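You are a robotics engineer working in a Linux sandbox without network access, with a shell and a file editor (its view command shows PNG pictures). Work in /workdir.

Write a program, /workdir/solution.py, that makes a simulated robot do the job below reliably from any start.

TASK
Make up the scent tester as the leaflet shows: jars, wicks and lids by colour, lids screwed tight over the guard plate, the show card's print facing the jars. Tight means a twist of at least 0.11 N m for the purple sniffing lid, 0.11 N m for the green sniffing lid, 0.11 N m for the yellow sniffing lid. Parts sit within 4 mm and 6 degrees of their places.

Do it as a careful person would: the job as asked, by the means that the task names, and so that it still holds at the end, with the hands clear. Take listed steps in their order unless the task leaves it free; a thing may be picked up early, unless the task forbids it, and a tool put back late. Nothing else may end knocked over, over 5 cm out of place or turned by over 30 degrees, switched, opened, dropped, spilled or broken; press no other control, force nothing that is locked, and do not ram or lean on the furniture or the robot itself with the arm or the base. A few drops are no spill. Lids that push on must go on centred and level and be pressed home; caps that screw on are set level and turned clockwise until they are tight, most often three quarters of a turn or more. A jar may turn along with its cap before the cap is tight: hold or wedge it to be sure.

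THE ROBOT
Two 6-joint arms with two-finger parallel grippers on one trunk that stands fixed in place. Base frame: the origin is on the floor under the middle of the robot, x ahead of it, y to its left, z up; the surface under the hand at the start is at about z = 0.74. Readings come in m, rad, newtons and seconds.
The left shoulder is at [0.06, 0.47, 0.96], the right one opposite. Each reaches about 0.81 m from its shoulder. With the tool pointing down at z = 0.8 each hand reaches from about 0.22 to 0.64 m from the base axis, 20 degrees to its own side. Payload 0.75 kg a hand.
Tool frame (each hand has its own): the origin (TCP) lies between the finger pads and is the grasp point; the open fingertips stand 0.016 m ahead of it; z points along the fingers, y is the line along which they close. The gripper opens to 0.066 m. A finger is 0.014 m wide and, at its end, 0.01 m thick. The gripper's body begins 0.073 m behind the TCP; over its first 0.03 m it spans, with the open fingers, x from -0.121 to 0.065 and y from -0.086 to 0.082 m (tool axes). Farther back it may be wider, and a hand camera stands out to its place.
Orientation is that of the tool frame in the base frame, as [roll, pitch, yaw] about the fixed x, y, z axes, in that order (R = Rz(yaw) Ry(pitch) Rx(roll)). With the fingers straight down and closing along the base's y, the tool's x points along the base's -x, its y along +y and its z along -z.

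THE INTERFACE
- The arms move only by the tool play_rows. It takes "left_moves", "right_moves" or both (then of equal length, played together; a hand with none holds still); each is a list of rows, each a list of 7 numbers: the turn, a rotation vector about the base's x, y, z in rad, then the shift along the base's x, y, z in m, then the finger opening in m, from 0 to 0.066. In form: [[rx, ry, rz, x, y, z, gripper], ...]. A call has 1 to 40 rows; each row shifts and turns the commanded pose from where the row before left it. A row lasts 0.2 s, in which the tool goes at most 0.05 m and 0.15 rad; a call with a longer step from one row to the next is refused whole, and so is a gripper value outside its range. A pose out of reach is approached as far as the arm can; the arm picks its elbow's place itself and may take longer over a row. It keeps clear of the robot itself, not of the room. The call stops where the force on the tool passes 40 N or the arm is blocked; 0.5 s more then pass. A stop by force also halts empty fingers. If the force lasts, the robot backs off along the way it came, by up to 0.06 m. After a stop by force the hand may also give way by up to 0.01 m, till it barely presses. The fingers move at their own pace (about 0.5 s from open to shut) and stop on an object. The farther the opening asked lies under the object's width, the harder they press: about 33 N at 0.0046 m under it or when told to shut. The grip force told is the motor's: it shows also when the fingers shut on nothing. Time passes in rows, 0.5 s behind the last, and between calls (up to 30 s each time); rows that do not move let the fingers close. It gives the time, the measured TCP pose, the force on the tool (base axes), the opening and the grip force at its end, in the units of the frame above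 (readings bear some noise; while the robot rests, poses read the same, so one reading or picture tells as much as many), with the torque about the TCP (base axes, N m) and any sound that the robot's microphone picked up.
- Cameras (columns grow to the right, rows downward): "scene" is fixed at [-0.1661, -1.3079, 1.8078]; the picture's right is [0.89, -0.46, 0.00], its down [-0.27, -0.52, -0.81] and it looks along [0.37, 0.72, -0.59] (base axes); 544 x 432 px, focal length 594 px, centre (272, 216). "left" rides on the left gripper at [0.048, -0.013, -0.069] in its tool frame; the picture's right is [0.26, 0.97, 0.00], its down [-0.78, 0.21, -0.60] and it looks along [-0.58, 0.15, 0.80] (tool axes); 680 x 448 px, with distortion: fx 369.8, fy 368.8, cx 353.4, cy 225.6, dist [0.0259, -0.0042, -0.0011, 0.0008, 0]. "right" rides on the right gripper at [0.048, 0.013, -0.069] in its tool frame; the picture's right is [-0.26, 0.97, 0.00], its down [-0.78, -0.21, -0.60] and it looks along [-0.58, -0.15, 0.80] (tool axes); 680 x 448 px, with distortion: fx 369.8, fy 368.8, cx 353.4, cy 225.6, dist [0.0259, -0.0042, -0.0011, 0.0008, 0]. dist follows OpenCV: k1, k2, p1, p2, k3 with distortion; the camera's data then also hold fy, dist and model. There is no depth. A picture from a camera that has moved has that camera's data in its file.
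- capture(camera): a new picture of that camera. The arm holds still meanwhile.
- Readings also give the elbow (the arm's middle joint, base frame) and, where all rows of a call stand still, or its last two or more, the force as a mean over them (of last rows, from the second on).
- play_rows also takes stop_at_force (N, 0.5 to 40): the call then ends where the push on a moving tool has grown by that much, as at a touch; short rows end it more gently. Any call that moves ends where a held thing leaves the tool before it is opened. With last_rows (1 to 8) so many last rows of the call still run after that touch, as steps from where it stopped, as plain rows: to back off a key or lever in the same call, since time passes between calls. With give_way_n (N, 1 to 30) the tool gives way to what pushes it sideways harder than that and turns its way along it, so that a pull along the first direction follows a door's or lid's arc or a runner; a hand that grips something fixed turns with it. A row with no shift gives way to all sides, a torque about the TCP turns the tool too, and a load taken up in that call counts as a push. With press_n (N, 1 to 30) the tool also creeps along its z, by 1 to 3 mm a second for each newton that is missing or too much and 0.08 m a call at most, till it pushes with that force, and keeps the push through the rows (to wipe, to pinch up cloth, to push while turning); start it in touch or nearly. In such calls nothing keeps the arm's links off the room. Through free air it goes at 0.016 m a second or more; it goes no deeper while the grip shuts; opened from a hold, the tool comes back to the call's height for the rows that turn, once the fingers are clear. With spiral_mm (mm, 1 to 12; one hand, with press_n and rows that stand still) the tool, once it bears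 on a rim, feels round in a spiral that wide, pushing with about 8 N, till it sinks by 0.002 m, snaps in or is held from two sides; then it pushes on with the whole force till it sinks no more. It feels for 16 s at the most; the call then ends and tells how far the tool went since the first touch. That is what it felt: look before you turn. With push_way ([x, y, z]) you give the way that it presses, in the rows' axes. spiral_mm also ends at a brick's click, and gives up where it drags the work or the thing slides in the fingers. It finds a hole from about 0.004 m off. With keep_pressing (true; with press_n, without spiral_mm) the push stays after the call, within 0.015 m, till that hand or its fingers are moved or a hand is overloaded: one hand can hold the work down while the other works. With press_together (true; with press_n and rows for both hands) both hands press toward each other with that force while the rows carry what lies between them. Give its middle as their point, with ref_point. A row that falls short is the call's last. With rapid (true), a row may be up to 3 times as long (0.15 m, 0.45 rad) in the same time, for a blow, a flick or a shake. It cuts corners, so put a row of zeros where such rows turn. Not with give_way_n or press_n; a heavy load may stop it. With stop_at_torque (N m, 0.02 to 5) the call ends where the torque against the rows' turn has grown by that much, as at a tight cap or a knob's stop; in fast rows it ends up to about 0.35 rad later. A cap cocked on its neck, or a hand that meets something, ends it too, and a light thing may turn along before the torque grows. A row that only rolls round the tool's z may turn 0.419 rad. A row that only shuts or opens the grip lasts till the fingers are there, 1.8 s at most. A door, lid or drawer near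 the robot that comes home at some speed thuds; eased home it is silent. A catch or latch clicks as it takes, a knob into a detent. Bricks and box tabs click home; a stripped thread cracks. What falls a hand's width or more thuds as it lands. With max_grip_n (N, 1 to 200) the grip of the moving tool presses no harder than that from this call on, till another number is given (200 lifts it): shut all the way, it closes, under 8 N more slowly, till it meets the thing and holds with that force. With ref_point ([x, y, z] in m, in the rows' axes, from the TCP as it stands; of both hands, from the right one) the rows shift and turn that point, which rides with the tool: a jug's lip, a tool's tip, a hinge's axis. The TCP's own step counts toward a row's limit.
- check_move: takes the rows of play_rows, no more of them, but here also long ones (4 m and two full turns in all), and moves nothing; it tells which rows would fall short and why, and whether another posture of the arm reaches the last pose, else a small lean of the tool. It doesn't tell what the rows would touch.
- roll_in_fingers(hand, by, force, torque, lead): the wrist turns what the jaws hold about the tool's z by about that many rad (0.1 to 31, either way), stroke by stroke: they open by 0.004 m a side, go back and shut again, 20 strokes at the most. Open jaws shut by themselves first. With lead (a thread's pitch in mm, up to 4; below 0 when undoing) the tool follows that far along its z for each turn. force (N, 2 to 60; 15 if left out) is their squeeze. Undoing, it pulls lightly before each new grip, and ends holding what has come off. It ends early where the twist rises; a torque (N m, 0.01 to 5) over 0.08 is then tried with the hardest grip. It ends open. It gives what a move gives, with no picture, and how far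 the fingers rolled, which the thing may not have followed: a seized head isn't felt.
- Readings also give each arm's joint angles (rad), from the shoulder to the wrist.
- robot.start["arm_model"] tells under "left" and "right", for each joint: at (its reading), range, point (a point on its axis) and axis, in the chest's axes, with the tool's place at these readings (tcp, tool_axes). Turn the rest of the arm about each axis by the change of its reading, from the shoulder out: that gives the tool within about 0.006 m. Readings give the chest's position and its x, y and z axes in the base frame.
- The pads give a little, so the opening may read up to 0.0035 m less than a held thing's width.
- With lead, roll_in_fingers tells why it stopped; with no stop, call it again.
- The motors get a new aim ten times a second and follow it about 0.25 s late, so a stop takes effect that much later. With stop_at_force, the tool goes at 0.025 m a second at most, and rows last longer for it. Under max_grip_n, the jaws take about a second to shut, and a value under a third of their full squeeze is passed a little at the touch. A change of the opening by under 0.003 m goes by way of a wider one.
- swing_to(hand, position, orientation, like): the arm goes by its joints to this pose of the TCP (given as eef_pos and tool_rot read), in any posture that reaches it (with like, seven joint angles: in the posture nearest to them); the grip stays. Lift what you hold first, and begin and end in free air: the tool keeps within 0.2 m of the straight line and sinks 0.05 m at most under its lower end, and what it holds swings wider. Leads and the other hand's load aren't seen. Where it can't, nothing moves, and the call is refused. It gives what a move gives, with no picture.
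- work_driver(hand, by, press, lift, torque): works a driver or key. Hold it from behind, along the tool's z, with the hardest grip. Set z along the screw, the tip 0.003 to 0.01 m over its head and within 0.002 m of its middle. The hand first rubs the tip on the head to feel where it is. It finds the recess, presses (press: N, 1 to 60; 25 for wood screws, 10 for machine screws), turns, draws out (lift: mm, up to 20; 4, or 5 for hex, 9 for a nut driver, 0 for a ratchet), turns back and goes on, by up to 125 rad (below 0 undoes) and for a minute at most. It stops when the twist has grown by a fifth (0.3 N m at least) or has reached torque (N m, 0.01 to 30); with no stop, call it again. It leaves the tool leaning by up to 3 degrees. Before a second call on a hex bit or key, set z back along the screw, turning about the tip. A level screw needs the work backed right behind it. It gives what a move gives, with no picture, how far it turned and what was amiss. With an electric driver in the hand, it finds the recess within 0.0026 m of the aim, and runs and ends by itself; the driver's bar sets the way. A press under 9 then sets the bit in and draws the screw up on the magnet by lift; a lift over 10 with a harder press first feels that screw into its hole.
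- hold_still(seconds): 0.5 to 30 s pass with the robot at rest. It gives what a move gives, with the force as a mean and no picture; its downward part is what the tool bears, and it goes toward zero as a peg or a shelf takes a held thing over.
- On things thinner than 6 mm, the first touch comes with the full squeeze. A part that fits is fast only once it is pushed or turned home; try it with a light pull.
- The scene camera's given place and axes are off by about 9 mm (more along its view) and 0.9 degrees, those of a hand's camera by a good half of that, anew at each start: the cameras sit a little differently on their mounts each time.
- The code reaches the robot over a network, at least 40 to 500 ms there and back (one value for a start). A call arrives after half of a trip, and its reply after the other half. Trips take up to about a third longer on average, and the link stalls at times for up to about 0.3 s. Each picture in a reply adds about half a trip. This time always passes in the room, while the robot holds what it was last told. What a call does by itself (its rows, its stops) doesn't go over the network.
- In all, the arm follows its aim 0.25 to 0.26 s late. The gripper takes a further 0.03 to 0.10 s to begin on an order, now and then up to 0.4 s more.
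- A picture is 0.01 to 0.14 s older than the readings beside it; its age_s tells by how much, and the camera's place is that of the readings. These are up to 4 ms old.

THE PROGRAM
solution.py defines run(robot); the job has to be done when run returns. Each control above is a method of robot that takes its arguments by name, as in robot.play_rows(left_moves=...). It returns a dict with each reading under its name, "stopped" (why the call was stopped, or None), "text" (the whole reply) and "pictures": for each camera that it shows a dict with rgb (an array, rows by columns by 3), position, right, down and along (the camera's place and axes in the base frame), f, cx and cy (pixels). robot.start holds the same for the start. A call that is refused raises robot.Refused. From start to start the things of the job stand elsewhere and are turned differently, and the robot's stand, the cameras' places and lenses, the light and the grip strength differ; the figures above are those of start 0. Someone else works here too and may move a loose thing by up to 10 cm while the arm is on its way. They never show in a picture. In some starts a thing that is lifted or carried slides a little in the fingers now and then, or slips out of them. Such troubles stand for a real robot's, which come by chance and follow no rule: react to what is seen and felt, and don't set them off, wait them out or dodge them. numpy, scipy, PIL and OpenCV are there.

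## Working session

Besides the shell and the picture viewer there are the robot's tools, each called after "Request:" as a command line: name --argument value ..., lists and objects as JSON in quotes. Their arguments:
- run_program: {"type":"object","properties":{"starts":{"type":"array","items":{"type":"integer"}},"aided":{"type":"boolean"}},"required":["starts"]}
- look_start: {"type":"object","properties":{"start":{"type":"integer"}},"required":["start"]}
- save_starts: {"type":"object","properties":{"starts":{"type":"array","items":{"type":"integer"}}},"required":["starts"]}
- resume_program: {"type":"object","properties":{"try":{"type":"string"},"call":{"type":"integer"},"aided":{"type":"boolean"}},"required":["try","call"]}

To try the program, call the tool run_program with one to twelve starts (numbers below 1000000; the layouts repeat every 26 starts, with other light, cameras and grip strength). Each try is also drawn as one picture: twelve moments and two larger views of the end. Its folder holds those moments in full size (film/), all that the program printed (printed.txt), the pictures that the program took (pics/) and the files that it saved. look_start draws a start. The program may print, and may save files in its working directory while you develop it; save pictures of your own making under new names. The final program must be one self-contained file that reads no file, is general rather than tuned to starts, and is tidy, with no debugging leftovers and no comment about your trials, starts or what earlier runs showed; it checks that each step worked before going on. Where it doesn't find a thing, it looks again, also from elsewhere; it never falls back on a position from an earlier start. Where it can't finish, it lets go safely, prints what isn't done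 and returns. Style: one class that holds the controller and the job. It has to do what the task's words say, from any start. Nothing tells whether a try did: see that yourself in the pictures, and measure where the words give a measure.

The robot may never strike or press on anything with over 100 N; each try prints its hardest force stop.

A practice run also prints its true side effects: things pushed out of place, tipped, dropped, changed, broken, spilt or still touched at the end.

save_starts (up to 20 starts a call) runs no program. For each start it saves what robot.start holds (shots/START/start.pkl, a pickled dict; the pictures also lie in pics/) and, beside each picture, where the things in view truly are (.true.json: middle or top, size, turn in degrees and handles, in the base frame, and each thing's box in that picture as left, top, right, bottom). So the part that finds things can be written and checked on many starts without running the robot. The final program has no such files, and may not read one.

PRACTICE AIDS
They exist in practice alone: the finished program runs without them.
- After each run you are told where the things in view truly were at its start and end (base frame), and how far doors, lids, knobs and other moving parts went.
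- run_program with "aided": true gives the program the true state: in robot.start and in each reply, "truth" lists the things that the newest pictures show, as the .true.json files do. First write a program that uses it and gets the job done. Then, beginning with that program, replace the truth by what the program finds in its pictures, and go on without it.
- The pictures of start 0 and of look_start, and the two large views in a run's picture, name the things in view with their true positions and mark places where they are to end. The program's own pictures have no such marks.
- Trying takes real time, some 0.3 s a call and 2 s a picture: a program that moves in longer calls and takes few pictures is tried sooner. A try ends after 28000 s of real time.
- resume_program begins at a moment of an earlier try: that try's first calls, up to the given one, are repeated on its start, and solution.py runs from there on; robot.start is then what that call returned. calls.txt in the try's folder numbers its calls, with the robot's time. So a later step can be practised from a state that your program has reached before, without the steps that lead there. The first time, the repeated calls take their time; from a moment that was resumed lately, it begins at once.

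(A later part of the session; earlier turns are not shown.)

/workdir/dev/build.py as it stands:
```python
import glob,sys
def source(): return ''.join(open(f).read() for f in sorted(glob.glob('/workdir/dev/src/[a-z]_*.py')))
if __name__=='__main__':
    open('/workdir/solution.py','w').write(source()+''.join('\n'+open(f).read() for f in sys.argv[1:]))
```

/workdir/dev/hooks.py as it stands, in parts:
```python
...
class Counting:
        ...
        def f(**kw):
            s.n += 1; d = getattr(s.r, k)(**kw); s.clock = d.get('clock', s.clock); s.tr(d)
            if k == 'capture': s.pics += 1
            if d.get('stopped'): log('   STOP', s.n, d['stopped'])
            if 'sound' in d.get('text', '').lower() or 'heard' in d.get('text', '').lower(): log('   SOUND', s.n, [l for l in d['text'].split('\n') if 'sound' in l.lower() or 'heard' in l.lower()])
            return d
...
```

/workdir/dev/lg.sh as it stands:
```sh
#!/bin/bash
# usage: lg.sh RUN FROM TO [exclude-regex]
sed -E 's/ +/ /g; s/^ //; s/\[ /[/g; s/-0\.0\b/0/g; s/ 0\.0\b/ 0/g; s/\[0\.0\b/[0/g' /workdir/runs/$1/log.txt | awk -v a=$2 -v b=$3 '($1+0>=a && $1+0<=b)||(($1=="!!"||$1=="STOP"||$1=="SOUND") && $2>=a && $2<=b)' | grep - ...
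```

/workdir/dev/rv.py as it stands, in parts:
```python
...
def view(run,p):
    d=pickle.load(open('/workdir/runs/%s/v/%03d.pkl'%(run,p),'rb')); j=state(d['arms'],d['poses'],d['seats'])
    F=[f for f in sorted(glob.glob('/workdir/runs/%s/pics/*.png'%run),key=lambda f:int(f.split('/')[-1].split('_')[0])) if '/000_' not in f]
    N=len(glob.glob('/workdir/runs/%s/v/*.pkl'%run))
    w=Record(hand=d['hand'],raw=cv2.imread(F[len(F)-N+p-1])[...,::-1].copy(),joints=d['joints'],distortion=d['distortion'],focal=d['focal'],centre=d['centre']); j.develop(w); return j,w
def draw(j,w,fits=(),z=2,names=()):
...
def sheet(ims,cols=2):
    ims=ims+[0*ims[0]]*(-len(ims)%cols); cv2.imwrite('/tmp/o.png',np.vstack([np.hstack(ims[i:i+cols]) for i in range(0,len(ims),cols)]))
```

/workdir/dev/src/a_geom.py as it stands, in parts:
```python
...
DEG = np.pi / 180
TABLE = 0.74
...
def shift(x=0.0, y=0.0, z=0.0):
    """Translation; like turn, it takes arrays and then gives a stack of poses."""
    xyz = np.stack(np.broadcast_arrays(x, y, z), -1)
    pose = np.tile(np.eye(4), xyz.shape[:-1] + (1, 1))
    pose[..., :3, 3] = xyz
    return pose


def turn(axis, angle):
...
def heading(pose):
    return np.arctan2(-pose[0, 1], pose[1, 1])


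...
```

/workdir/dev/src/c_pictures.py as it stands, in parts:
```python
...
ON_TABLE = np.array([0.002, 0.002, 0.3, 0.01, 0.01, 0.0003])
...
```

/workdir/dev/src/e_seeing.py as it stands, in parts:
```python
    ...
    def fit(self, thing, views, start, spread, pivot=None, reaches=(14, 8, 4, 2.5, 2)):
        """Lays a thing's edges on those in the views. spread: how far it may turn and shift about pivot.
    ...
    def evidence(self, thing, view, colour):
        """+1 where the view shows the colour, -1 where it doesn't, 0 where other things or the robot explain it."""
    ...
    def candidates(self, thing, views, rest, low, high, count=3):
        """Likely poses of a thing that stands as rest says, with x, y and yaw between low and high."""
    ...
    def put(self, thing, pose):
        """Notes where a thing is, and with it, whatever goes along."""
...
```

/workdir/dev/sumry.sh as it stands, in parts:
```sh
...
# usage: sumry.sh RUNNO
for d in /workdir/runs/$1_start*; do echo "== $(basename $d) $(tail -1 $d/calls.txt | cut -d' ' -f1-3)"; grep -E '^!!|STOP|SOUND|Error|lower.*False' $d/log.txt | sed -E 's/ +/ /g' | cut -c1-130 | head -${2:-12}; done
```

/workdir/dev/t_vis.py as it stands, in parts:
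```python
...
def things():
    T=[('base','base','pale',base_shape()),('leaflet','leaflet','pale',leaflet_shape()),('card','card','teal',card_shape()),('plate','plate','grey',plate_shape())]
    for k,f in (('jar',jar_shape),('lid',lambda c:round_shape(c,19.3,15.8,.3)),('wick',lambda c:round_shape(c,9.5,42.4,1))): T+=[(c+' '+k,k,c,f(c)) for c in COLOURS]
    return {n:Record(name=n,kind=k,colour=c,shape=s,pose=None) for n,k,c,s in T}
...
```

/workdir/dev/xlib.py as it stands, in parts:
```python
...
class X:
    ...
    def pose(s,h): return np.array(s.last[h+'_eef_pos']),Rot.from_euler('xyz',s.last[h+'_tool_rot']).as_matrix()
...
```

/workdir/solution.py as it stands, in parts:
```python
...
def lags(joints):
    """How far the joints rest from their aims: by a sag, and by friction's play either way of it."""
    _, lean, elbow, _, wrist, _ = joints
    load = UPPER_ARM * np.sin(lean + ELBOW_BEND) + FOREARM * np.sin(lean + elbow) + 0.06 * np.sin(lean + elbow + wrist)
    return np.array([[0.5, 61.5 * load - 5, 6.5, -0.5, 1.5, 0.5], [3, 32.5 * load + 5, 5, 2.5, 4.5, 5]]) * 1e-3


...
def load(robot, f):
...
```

View /tmp/o.png

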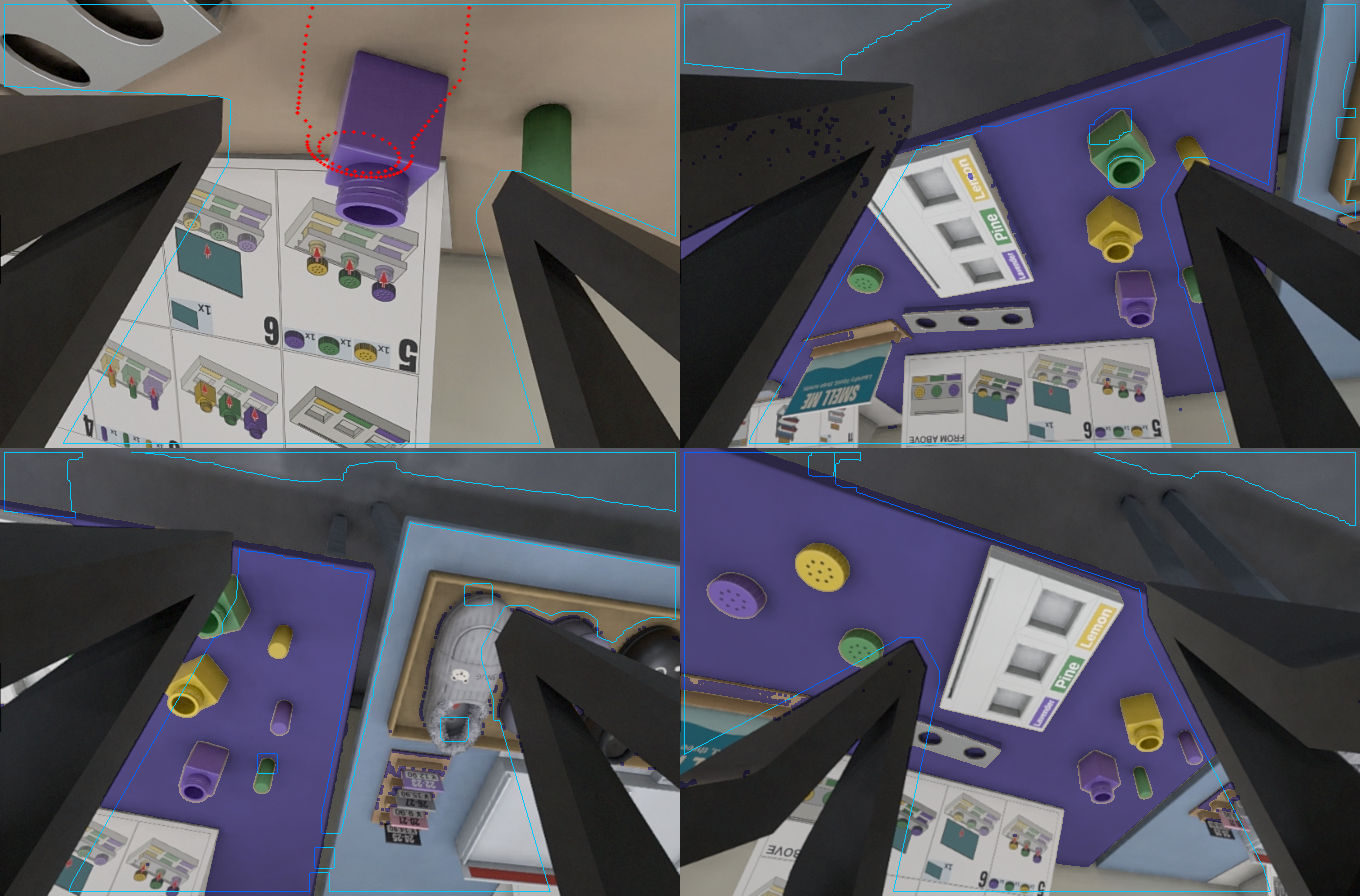

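```bash
cd /workdir/dev; cat > /tmp/t2.py <<'EOF'
import sys; sys.path.insert(0,'/workdir/dev')
from rv import *
j,w=view('020_start0',25); th=j.things['purple jar']; m=th.pose[:2,3].copy(); ims=[]
for n,rest in enumerate(th.rests):
    yaws=(0,2*np.pi/(1 if n else 4))
    for p in j.candidates(th,[w],rest,(*(m-.13),0),(*(m+.13),yaws[1])):
        j.put(th,p); f=j.fit(th,[w],p,ON_TABLE); print(n,p[:3,3]*1e3,heading(p)/DEG,'->',f.pose[:3,3]*1e3,heading(f.pose)/DEG,f.share,f.met,f.expected)
        if n==0 and not ims: ims.append(draw(j,w,[(th,f)],z=1))
p=shift(.672,.026,TABLE)@turn('z',61*DEG); f=j.fit(th,[w],p,ON_TABLE); print(f.pose[:3,3]*1e3,f.share,f.met); ims.append(draw(j,w,[(th,f)],z=1))
e=j.evidence(th,w,'purple'); ims.append(cv2.cvtColor((127+127*e).astype(np.uint8),cv2.COLOR_GRAY2BGR)); sheet(ims,2)
EOF
python3 /tmp/t2.py; ./lg.sh 020_start4 150 180 | cut -c1-140;  ./lg.sh 020_start4 266 355 'fingers|settle' | cut -c1-150; ./lg.sh 020_start2 62 72
```

```text
0 [616.77  45.81 740.00] 56.25 -> [617.11  43.96 740.07] 64.7878089495998 0.1875 18 96.0
0 [634.97  37.06 740.00] 82.125 -> [638.21  36.02 740.06] 83.0545092436382 0.2956521739130435 34 115.0
0 [615.37  45.81 740.00] 6.75 -> [614.56  47.72 740.02] 9.627219715544163 0.14893617021276595 14 94.0
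1 [704.42  26.03 760.00] 174.375 -> [704.12  28.09 760.00] 174.8181513761081 0.32061068702290074 42 131.0
1 [706.81  13.18 760.00] 157.5 -> [701.60  14.69 759.94] 152.7481243482874 0.35877862595419846 47 131.0
1 [613.80  18.49 760.00] 20.25 -> [613.90  27.30 759.99] 10.123799969915684 0.24390243902439024 20 82.0
[673.42  26.24 739.95] 0.8676470588235294 118
150 p51 measure_held green wick share 0.97 met 36 n1 r[-0.2 1.3 0.1] t[-0.3 0.6 1.0]
150 p51 advance CK green wick done False cpu 36
150 p51 plan ======== green wick left cost 1.8 direct held
151 p51 travel left r[0 0 0.1] t[0.2 1.8 -1.9] q[0.91 0.95 0.66 0.03 1.21 0.05]
152 p52 sight base share 0.90 met 145 n1 r[-0.2 -0.1 -0.4] t[-0.7 -0.1 0.4]
152 p52 measure_held green wick share 1.00 met 36 n2 r[0 0.8 0] t[-0.4 0.1 0.5]
155 p52 settle r[-0.1 -0.4 -0.1] t[0.2 0.1 -0.3]
156 p53 sight base share 0.86 met 155 n1 r[0 0 0] t[-0.5 0.4 -0.2]
156 p53 measure_held green wick share 1.00 met 32 n2 r[0.2 0.3 0] t[-0.1 0.1 0.1]
156 p53 settle r[-0.2 -0.7 -0.1] t[-0.2 0.5 -0.4]
157 p53 slide r[0.1 0.2 0.1] t[-0.3 0.3 -2.4] Fz -1
165 p53 stir green wick False n=8 (0.5 -0.5 -1.1) (0.8 -4.4 0.5) (-1.0 2.4 0.1) (-0.8 -4.6 2.2) (-0.5 1.6 2.2) (0.5 -6.8 4.8) (1.9 2.7 5.9) 
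165 p53 lower green wick False 30.4
166 p53 slide r[-0.3 0 0] t[0.1 -1.1 0.4] Fz -5
!! 166 the green wick won't go into its place
167 p53 slide r[0.2 0.1 0.2] t[0.2 0.2 -2.0] Fz -5
167 p53 recover ok
167 p53 plan ======== green wick left cost 2.6 direct held
168 p53 travel left r[0.1 0.2 0] t[-0.6 0.9 0.1] q[0.91 0.90 0.76 0.03 1.13 0.05]
169 p54 sight base share 0.96 met 145 n1 r[0.3 0.2 0.5] t[1.0 -0.4 -0.5]
169 p54 measure_held green wick share 0.99 met 33 n2 r[0.1 0 0] t[-0.1 0 0.2]
173 p54 settle r[0.3 0.1 -0.1] t[-0.7 0.2 -1.4]
174 p55 sight base share 0.88 met 152 n1 r[-0.3 -0.2 -0.5] t[-0.9 0.2 0.1]
174 p55 measure_held green wick share 1.00 met 35 n2 r[0 -0.3 0] t[0.2 -0.1 -0.2]
177 p55 settle r[-0.3 0 0.1] t[0 -0.9 2.5]
178 p55 slide r[0.1 -0.2 -0.1] t[-0.2 0.6 -0.4] Fz 3
178 p55 stir green wick True n=0 (0.1 -0.7 -3.1)
179 p55 slide r[0.3 0 -0.1] t[0.1 1.0 -0.6] Fz 2
179 p55 lower green wick True -1.3
266 p78 sight base share 0.97 met 186 n1 r[-0.1 0 0] t[0.2 -0.1 -0.2]
266 p78 measure_held purple lid share 1.00 met 43 n2 r[-0.4 -0.8 0] t[0.2 0 0]
272 p78 slide r[-0.5 0.6 -0.1] t[-1.1 -1.1 -5.1] Fz 7
279 p78 stir purple lid True n=7 (1.3 1.3 1.6) (2.9 2.6 1.5) (1.6 2.3 1.5) (4.5 3.9 1.0) (-0.1 2.1 1.2) (2.7 2.6 0.7) (-0.7 2.3 0) (2.1 2.5 -3.9)
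280 p78 slide r[-0.4 0.4 0.1] t[-1.5 -1.9 -3.3] Fz 8
281 p78 lower purple lid True 1.5
286 p79 sight base share 0.92 met 119 n1 r[0.1 0 0.3] t[0 -0.3 -0.3]
286 p79 sight purple lid share 0.80 met 47 n2 r[-3.0 -4.7 0] t[0.5 -0.7 1.6] seat r[-4.9 2.7 0.1] t[-0.6 -0.6 7.3]
!! 286 the purple lid doesn't sit right
290 p79 recover ok
290 p79 plan_stroke ======== purple lid right n 51 tilt 0
291 p79 travel right r[-0.3 0 0.3] t[-0.9 -0.9 0.8] q[0.74 0.76 1.07 0.02 1.32 2.50]
292 p80 sight base share 0.99 met 122 n1 r[0 0 -0.1] t[-0.6 0.3 0.4]
293 p80 slide r[-0.1 0.2 -0.2] t[0.6 -1.1 0] Fz 1
298 p80 slide r[0 0.1 0] t[1.4 1.7 0.5] Fz -5
299 p81 measure_held purple lid share 1.00 met 43 n1 r[-0.3 -0.7 0] t[1.6 -0.4 -0.6]
299 p81 advance CK purple lid done False cpu 49
299 p81 plan ======== purple lid right cost 0.6 direct held
300 p81 travel right r[-0.1 0.1 0.1] t[0.5 -1.1 -0.9] q[0.75 0.78 1.06 0.01 1.33 -0.39]
301 p82 sight base share 0.96 met 189 n1 r[0 0 0] t[0.7 -0.2 -0.3]
301 p82 measure_held purple lid share 1.00 met 40 n2 r[-0.1 1.5 -0.1] t[-0.2 0 -0.1]
307 p83 sight base share 0.94 met 170 n1 r[0 -0.1 0] t[0.2 0.1 0.3]
307 p83 measure_held purple lid share 1.00 met 43 n2 r[-0.1 -0.4 0] t[0.1 0 0]
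309 p83 slide r[-0.5 0.2 -0.1] t[-0.7 -1.5 -4.6] Fz 7
311 p83 stir purple lid True n=2 (0.7 1.7 1.1) (1.5 2.0 -0.2) (-1.0 0.9 -4.5)
312 p83 slide r[-0.3 0.1 0.1] t[-0.2 -0.9 -2.9] Fz 11
313 p83 lower purple lid True 0.8
318 p84 sight base share 1.00 met 204 n1 r[0 0.1 0.1] t[-0.6 -0.4 -0.3]
318 p84 sight purple lid share 0.62 met 37 n2 r[-4.8 -4.4 0] t[2.2 -0.8 2.3] seat r[-4.7 4.5 0.1] t[-0.7 -2.2 8.0]
!! 318 the purple lid doesn't sit right
322 p84 recover ok
322 p84 plan_stroke ======== purple lid right n 51 tilt 0
323 p84 travel right r[-0.2 0.2 0.3] t[-1.6 0.2 -1.1] q[0.74 0.76 1.07 0.02 1.33 2.50]
324 p85 sight base share 0.98 met 123 n1 r[0 0 0] t[-0.4 0.4 0.3]
325 p85 slide r[0 0 0.1] t[0 -1.3 -0.8] Fz 3
330 p85 slide r[0.1 0 0] t[0.3 0.9 0] Fz -4
331 p86 measure_held purple lid share 1.00 met 43 n1 r[-0.6 -0.4 -0.2] t[0.5 -0.4 0.1]
331 p86 advance CK purple lid done False cpu 50
331 p86 plan ======== purple lid right cost 0.6 direct held
332 p86 travel right r[-0.1 0.1 0.1] t[0.1 -0.8 1.4] q[0.75 0.77 1.08 0.01 1.31 -0.39]
333 p87 sight base share 0.96 met 170 n1 r[-0.1 0 0] t[0.7 -0.2 -0.4]
333 p87 measure_held purple lid share 1.00 met 41 n2 r[0.1 1.4 -0.1] t[-0.2 0.1 -0.1]
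335 p88 sight base share 0.96 met 168 n1 r[0 -0.1 0] t[-0.2 0.2 0.6]
335 p88 measure_held purple lid share 1.00 met 38 n2 r[-0.2 -1.1 -0.1] t[0.1 0 0]
338 p88 slide r[-0.6 0.5 0.2] t[-0.9 -1.2 -4.7] Fz 8
345 p88 stir purple lid True n=7 (1.1 1.4 1.2) (3.2 2.2 1.1) (0.9 2.1 0.9) (4.8 3.6 0.7) (2.4 3.7 0.6) (4.3 3.7 0.2) (-0.3 1.7 -0.6) (2.7 2.2 -4.1)
346 p88 slide r[-0.3 0.3 0.1] t[-1.6 -1.1 -2.5] Fz 9
347 p88 lower purple lid True 0.4
352 p89 sight base share 1.00 met 205 n1 r[0 0.1 0.2] t[0 -0.2 -0.4]
352 p89 sight purple lid share 0.86 met 51 n2 r[-1.2 -3.3 0] t[-0.1 -0.7 1.5] seat r[-3.4 0.9 0] t[-0.7 0.1 7.2]
352 p89 advance CK purple lid done False cpu 51
352 p89 plan_stroke ======== purple lid right n 51 tilt 0
353 p89 travel right r[-0.1 0.1 0.1] t[-1.5 0.2 2.0] q[0.74 0.76 1.08 0.02 1.32 -2.50]
354 p90 sight base share 0.98 met 109 n1 r[-0.1 0 0] t[0 0.7 0.2]
354 p90 sight purple lid share 0.94 met 57 n2 r[0.1 1.5 0] t[0.8 0.3 -0.6] seat r[-1.8 0.9 0] t[-0.3 -0.7 6.6]
355 p90 slide r[-0.2 0.3 -0.1] t[-1.5 -1.4 -1.8] Fz 4
62 p26 slide r[-0.1 -0.3 0] t[1.0 -1.0 0.6] Fz -5
63 p27 measure_held purple jar share 1.00 met 102 n1 r[0 -0.1 0.3] t[-0.2 0.4 0.9]
63 p27 advance CK purple jar done False cpu 31
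63 p27 plan ======== purple jar left cost 0.7 direct held
64 p27 travel left r[0.1 0.2 0.3] t[-0.4 0.4 0.8] q[0.76 0.78 1.13 0.02 1.26 -0.71]
65 p28 sight base share 0.97 met 217 n1 r[0 0.1 0] t[0 0 -0.1]
65 p28 measure_held purple jar share 0.99 met 101 n2 r[0 0 -0.2] t[0 0 0]
66 p28 settle r[0.2 0.1 0] t[0.5 -0.3 -0.6]
67 p29 sight base share 0.98 met 239 n1 r[-0.1 0.1 0] t[-0.3 0 0.4]
67 p29 measure_held purple jar share 0.96 met 98 n2 r[-0.1 0 0.1] t[0 0 0]
67 p29 settle r[0.1 0.2 0.1] t[0.2 -0.3 -0.4]
68 p29 slide r[0.4 0.5 -0.1] t[-1.6 0.7 -1.1] Fz 3
68 p29 stir purple jar True n=0 (2.0 -0.9 -2.4)
69 p29 slide r[0.6 0.6 -0.2] t[-1.7 1.0 -15.0] Fz 22
70 p29 slide r[0.6 0.6 -0.1] t[-1.7 1.0 -18.9] Fz 22
70 p29 lower purple jar False 12.9
71 p29 slide r[-0.3 -0.4 0.1] t[0.8 -0.2 -0.1] Fz -5
!! 71 the purple jar won't go into its place
72 p29 slide r[0 0 -0.1] t[0.2 -1.2 1.4] Fz -5
72 p29 recover ok
72 p29 plan ======== purple jar left cost 1.7 direct held
```

View /tmp/o.png

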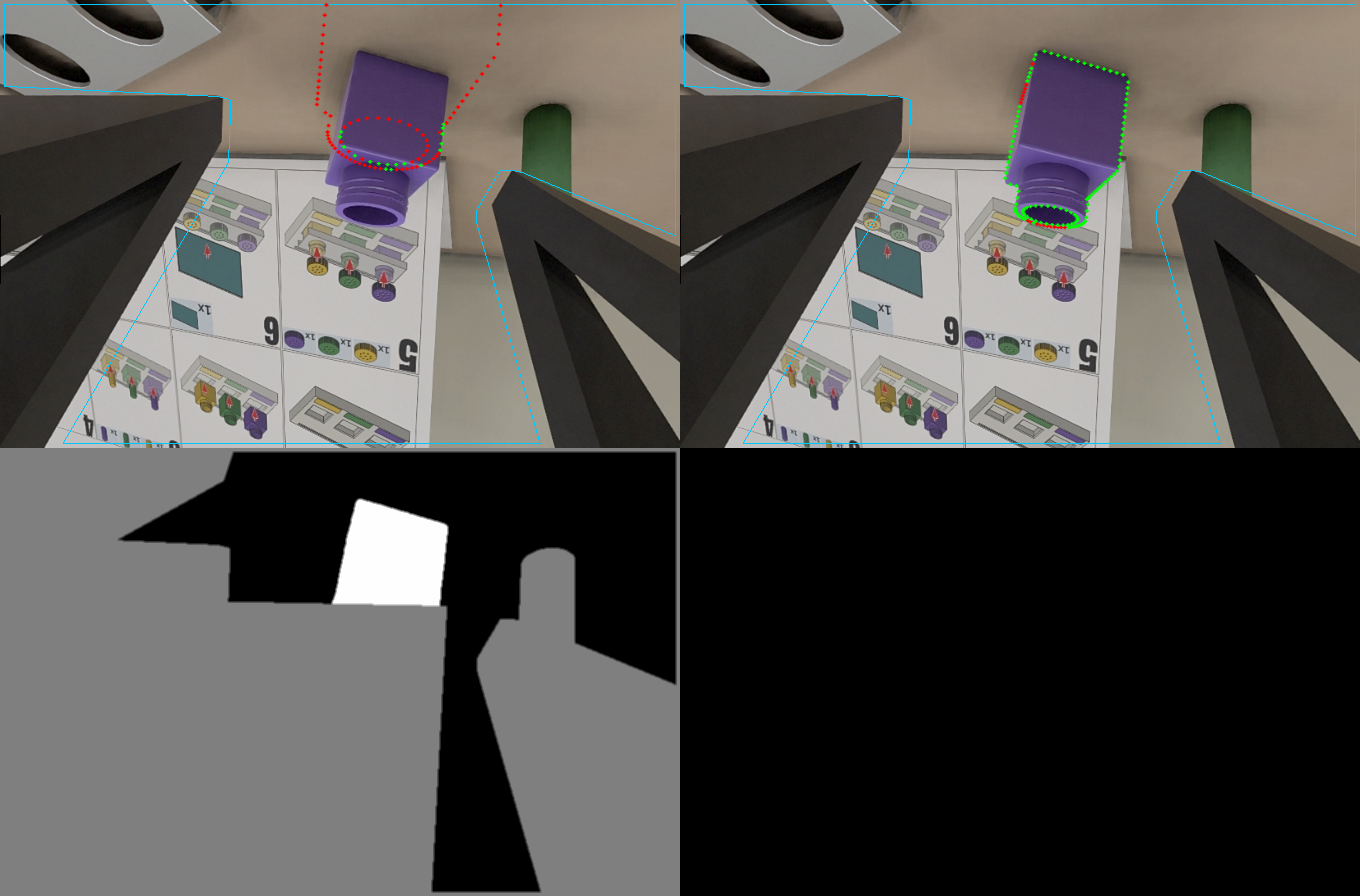

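```bash
cd /workdir/dev; grep -l spiral_mm *.py */*.py ../runs/*/solution.py 2>/dev/null | head; cat > /tmp/t2.py <<'EOF'
import sys; sys.path.insert(0,'/workdir/dev')
from rv import *
P=pickle.load(open('/workdir/runs/020_start4/plays.pkl','rb'))
for lo,hi in ((155,166),(271,281)):
    j0=None
    for p in P:
        if lo<=p[0]<=hi:
            if j0 is None: j0=p[3]
            print(p[0],'aim',(p[2]-j0)*1e3,'q',(p[3]-j0)*1e3,'lag',((p[2]+lags(p[3])[0]-p[3])/lags(p[3])[1]))
EOF
python3 /tmp/t2.py; sed -n 158,162p ../runs/020_start4/calls.txt | cut -c1-300
```

```text
155 aim [ -0.91 -38.83 -13.89  -0.00   2.66  -1.34] q [  0.00   0.00   0.00   0.00   0.00   0.00] lag [ -0.14  -0.30  -1.48  -0.20   0.92  -0.17]
157 aim [  5.19 -63.99  57.34 -10.58 -67.33   5.33] q [  3.00 -12.61  59.84  -9.74 -62.73   1.34] lag [  0.89  -0.83   0.80  -0.54  -0.69   0.90]
158 aim [  6.92 -63.29  59.27  -8.00 -81.81 -14.67] q [  5.26 -16.70  65.92  -5.49 -81.11 -18.15] lag [  0.72  -0.63  -0.03  -1.20   0.18   0.80]
159 aim [  3.22 -62.59  55.16 -13.50 -50.95   5.33] q [  3.80 -20.17  68.19 -14.91 -54.66  12.48] lag [ -0.02  -0.46  -1.30   0.36   1.16  -1.33]
160 aim [  7.38 -61.89  59.77  -7.32 -85.59  25.33] q [  6.82 -18.71  63.28  -5.58 -73.34  19.17] lag [  0.35  -0.49   0.60  -0.90  -2.39   1.33]
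161 aim [  2.77 -61.19  54.66 -14.17 -47.18   5.33] q [  2.76 -20.83  63.20 -10.49 -52.36  -9.46] lag [  0.17  -0.38  -0.41  -1.67   1.49   3.06]
162 aim [  7.83 -60.49  60.27  -6.65 -89.36 -14.67] q [  8.07 -20.34  60.20  -6.56 -79.14  -8.55] lag [  0.09  -0.36   1.31  -0.23  -1.94  -1.12]
163 aim [  2.32 -59.79  54.16 -14.85 -43.40   5.33] q [  1.27 -21.78  53.07 -18.55 -42.53   8.15] lag [  0.52  -0.28   1.52   1.28   0.14  -0.46]
164 aim [  8.28 -59.09  60.77  -5.97 -93.14  25.33] q [  7.43 -21.81  62.03  -4.84 -90.18  20.10] lag [  0.45  -0.24   1.05  -0.65  -0.33   1.15]
165 aim [  1.86 -58.39  53.65 -15.52 -39.62   5.33] q [  0.31 -23.12  63.37 -17.92 -48.48   6.92] lag [  0.68  -0.17  -0.64   0.76   2.30  -0.22]
166 aim [  0.86 -81.90  43.46 -17.23 -33.40   5.88] q [  0.12 -27.78  57.18 -20.35 -33.44   6.31] lag [  0.41  -0.95  -1.44   1.05   0.34   0.01]
271 aim [ -0.36 -22.81  -6.49   0.74  -1.59  -0.23] q [  0.00   0.00   0.00   0.00   0.00   0.00] lag [  0.05   0.23   0.00   0.10  -0.02   0.05]
272 aim [ -0.39  18.60 -15.36   1.03 -19.17   3.53] q [  0.14  12.86  -0.69   0.53 -19.23   0.84] lag [ -0.01   1.50  -1.63  -0.00   0.35   0.64]
273 aim [ -2.48  19.30 -16.36  -1.82 -31.01 -16.47] q [ -0.89  18.73 -11.42   2.39 -16.95 -15.79] lag [ -0.36   1.28   0.31  -1.88  -2.79  -0.04]
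274 aim [  1.98  20.00 -14.23   4.24  -5.77   3.53] q [ -0.65  19.01 -11.97   5.20 -11.21   8.58] lag [  1.04   1.29   0.85  -0.58   1.54  -0.91]
275 aim [ -3.02  20.70 -16.62  -2.56 -34.10  23.53] q [ -0.72  19.10 -10.28   0.81 -28.14  13.85] lag [ -0.60   1.32   0.03  -1.55  -0.99   2.04]
276 aim [  2.52  21.40 -13.97   4.98  -2.68   3.53] q [  1.75  20.00 -12.81   3.71  -4.42   0.53] lag [  0.43   1.31   1.07   0.31   0.72   0.70]
277 aim [ -3.57  22.10 -16.88  -3.30 -37.19 -16.47] q [  1.60  19.84 -10.75  -3.29 -17.92  -9.42] lag [ -1.56   1.35   0.07  -0.21  -3.95  -1.31]
278 aim [  3.07  22.80 -13.71   5.73   0.41   3.53] q [  1.92  20.85 -10.52   5.80  -7.18   4.00] lag [  0.55   1.34   0.66  -0.23   2.02   0.01]
279 aim [ -4.12  23.50 -17.14  -4.04 -40.28  23.53] q [  0.19  25.76  -5.75   1.43 -27.02  20.53] lag [ -1.27   1.15  -0.98  -2.39  -2.61   0.70]
280 aim [ -0.87  24.44  -2.31   0.26 -21.78  -3.22] q [  0.67  27.49  -6.96   0.69 -23.51   5.28] lag [ -0.35   1.11   2.23  -0.38   0.72  -1.60]
281 aim [  0.50  23.80 -20.78  -2.61 -11.92 508.42] q [ -0.81  26.26  -5.32  -0.94 -20.03 500.38] lag [  0.60   1.14  -1.79  -0.87   2.14   1.71]
158 308.8 s play_rows
159 311.0 s play_rows
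160 313.1 s play_rows
161 315.3 s play_rows
162 317.4 s play_rows
```

```bash
cd /workdir/dev; for s in 2 4; do grep -B1 -A1 -E ' stir .* n=0' ../runs/020_start$s/log.txt | sed -E 's/ +/ /g; s/.*slide r\[[^]]*\] t//; s/.*stir ([a-z ]*) True.*/\1/' | tr '\n' ' ' | sed 's/-- /\n/g'; echo; done; ./lg.sh 020_start2 528 549 'fingers'; ./lg.sh 020_start4 600 648 'fingers|settle|slide'
```

```text
[ -1.6 0.7 -1.1] Fz 3 purple jar [ -1.7 1.0 -15.0] Fz 22 
[ -0.3 -0.0 0.2] Fz 2 purple jar [ -0.4 0.2 -2.3] Fz 8 
[ -0.9 -0.1 0.1] Fz 1 green jar [ -0.8 0.6 -1.9] Fz 6 
[ -0.2 0.4 1.7] Fz -0 yellow jar [ -0.7 0.8 -2.1] Fz 8 
[ -0.6 1.0 -0.7] Fz 4 purple wick [ -0.4 0.8 -0.6] Fz 3 
[ -0.7 0.1 -0.2] Fz 2 plate [ -1.1 0.7 -1.8] Fz 8 
[ 0.3 0.2 0.2] Fz 1 yellow lid [ -0.1 -0.3 -3.0] Fz 7 
[ -0.3 0.3 1.0] Fz 2 purple jar [ -0.9 1.3 -2.6] Fz 9 
[ 0.4 -0.4 -0.2] Fz 2 green jar [ -0.3 0.4 -2.0] Fz 4 
[ 0.6 0.1 -1.0] Fz 4 yellow jar [ 0.4 1.1 -2.9] Fz 5 
[ 0.4 0.2 -0.7] Fz 3 purple wick [ 1.0 0.2 0.0] Fz 3 
[ -0.2 0.6 -0.4] Fz 3 green wick [ 0.1 1.0 -0.6] Fz 2 
[ -0.1 -0.4 3.4] Fz 0 yellow wick [ -0.6 0.3 -0.9] Fz 3 
[ 0.2 0.7 0.4] Fz 3 plate [ -1.0 1.5 -3.5] Fz 5 
[ -0.5 0.2 1.5] Fz 7 yellow lid [ -0.6 -0.0 -2.7] Fz 5 
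[ -0.1 -0.9 -1.2] Fz 0 card [ -0.8 -0.6 -0.7] Fz 6 
532 p116 settle r[-0.1 -0.2 -0.1] t[0.5 -0.7 1.8]
533 p117 sight base share 0.79 met 31 n1 r[0 0 0.1] t[0.2 0.1 0]
534 p118 measure_held card share 0.89 met 39 n3 r[0.1 0.1 -0.3] t[-0.8 0 -0.3]
539 p118 settle r[0 0.1 -0.1] t[0.1 -0.2 1.0]
540 p118 slide r[-0.5 -0.1 0] t[-0.1 -0.7 -2.4] Fz 6
541 p118 stir card True n=1 (-0.2 1.7 -0.6) (-0.1 0.5 -6.9)
542 p118 slide r[0 -0.3 -0.2] t[-0.1 -0.3 -3.1] Fz 5
542 p118 lower card True 1.1
547 p119 sight base share 0.84 met 141 n1 r[-0.1 0 -0.2] t[-0.9 -1.3 -0.3]
547 p119 advance CK card done True cpu 63
548 p119 travel left r[0 -0.1 -0.1] t[-0.1 -0.6 -2.6] q[0.22 -0.54 2.20 0.03 1.52 0.23]
549 p119 travel right r[-0.1 0.5 0.4] t[0.7 -0.9 -2.8] q[0.26 -0.54 2.20 0.03 1.47 0.24]
600 p119 wrist_torque 0.03 turned 13.2 g 14 p [-0.90 -0.40 12.10]
601 p119 wrist_torque 0.17 turned 13.3 g 14 p [-0.80 0.40 11.80]
602 p119 wrist_torque 0.13 turned 13.4 g 13 p [-0.50 -0.50 12.00]
603 p119 wrist_torque 0.11 turned 13.5 g 15 p [-0.30 -0.70 11.90]
604 p119 wrist_torque 0.37 turned 13.6 g 16 p [-0.40 -0.80 11.90]
609 p120 sight base share 0.99 met 149 n1 r[0 0 0] t[0 -0.2 0.3]
609 p120 sight yellow lid share 1.00 met 65 n2 r[-0.3 -0.5 0] t[-0.4 0.1 0.7] seat r[-0.2 0.4 0] t[-0.2 0.5 1.2]
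609 p120 advance CK yellow lid done True cpu 61
609 p120 plan ======== card right cost 8.9 direct tilt 7 w 3 sq False
610 p120 travel left r[0.1 0.1 0] t[-3.1 -1.3 -2.4] q[0.23 -0.54 2.20 0.05 1.44 0.23]
611 p120 travel right r[-0.2 -0.1 -0.2] t[1.2 0.2 2.0] q[0.35 0.96 0.59 -0.18 1.41 1.93]
612 p121 sight card share 0.74 met 37 n1 r[0 1.1 0.9] t[-4.2 -2.0 0]
615 p122 sight card share 0.72 met 36 n1 r[0 0.1 -0.3] t[0.4 -0.9 0]
622 p123 measure_held card share 0.83 met 29 n1 r[-0.4 4.6 0] t[0.3 -0.8 -1.6]
622 p123 advance CK card done False cpu 61
622 p123 plan ======== card right cost 0.4 direct held
624 p123 travel right r[-0.2 0.3 -0.3] t[-0.6 0.6 0.4] q[0.94 0.87 0.77 0.12 1.33 -0.57]
625 p123 travel left r[0.6 -0.1 -0.2] t[0.7 0.4 -0.9] q[1.43 0.59 1.12 -0.45 1.45 0.77]
626 p124 sight base share 0.88 met 43 n1 r[0 0 0] t[0.2 -0.6 -0.3]
627 p125 measure_held card share 0.89 met 31 n3 r[0.2 -0.3 -0.8] t[3.0 0.4 -2.6]
633 p126 sight base share 0.84 met 37 n1 r[0 -0.1 0.2] t[-0.6 0.2 0.8]
634 p127 measure_held card share 1.00 met 35 n3 r[-0.3 1.2 0.3] t[-0.5 -0.3 2.0]
640 p127 stir card True n=0 (-0.2 1.2 -2.4)
641 p127 lower card True -1.4
646 p128 sight base share 0.72 met 163 n1 r[0 0 -0.2] t[-0.2 -0.7 0.1]
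646 p128 advance CK card done True cpu 63
647 p128 travel left r[0.2 -0.1 0.4] t[0.3 0.9 0.2] q[0.25 -0.55 2.21 0.05 1.43 0.24]
648 p128 travel right r[0 0.2 0.3] t[1.5 0 0.8] q[0.23 -0.55 2.22 0.02 1.48 0.25]
```

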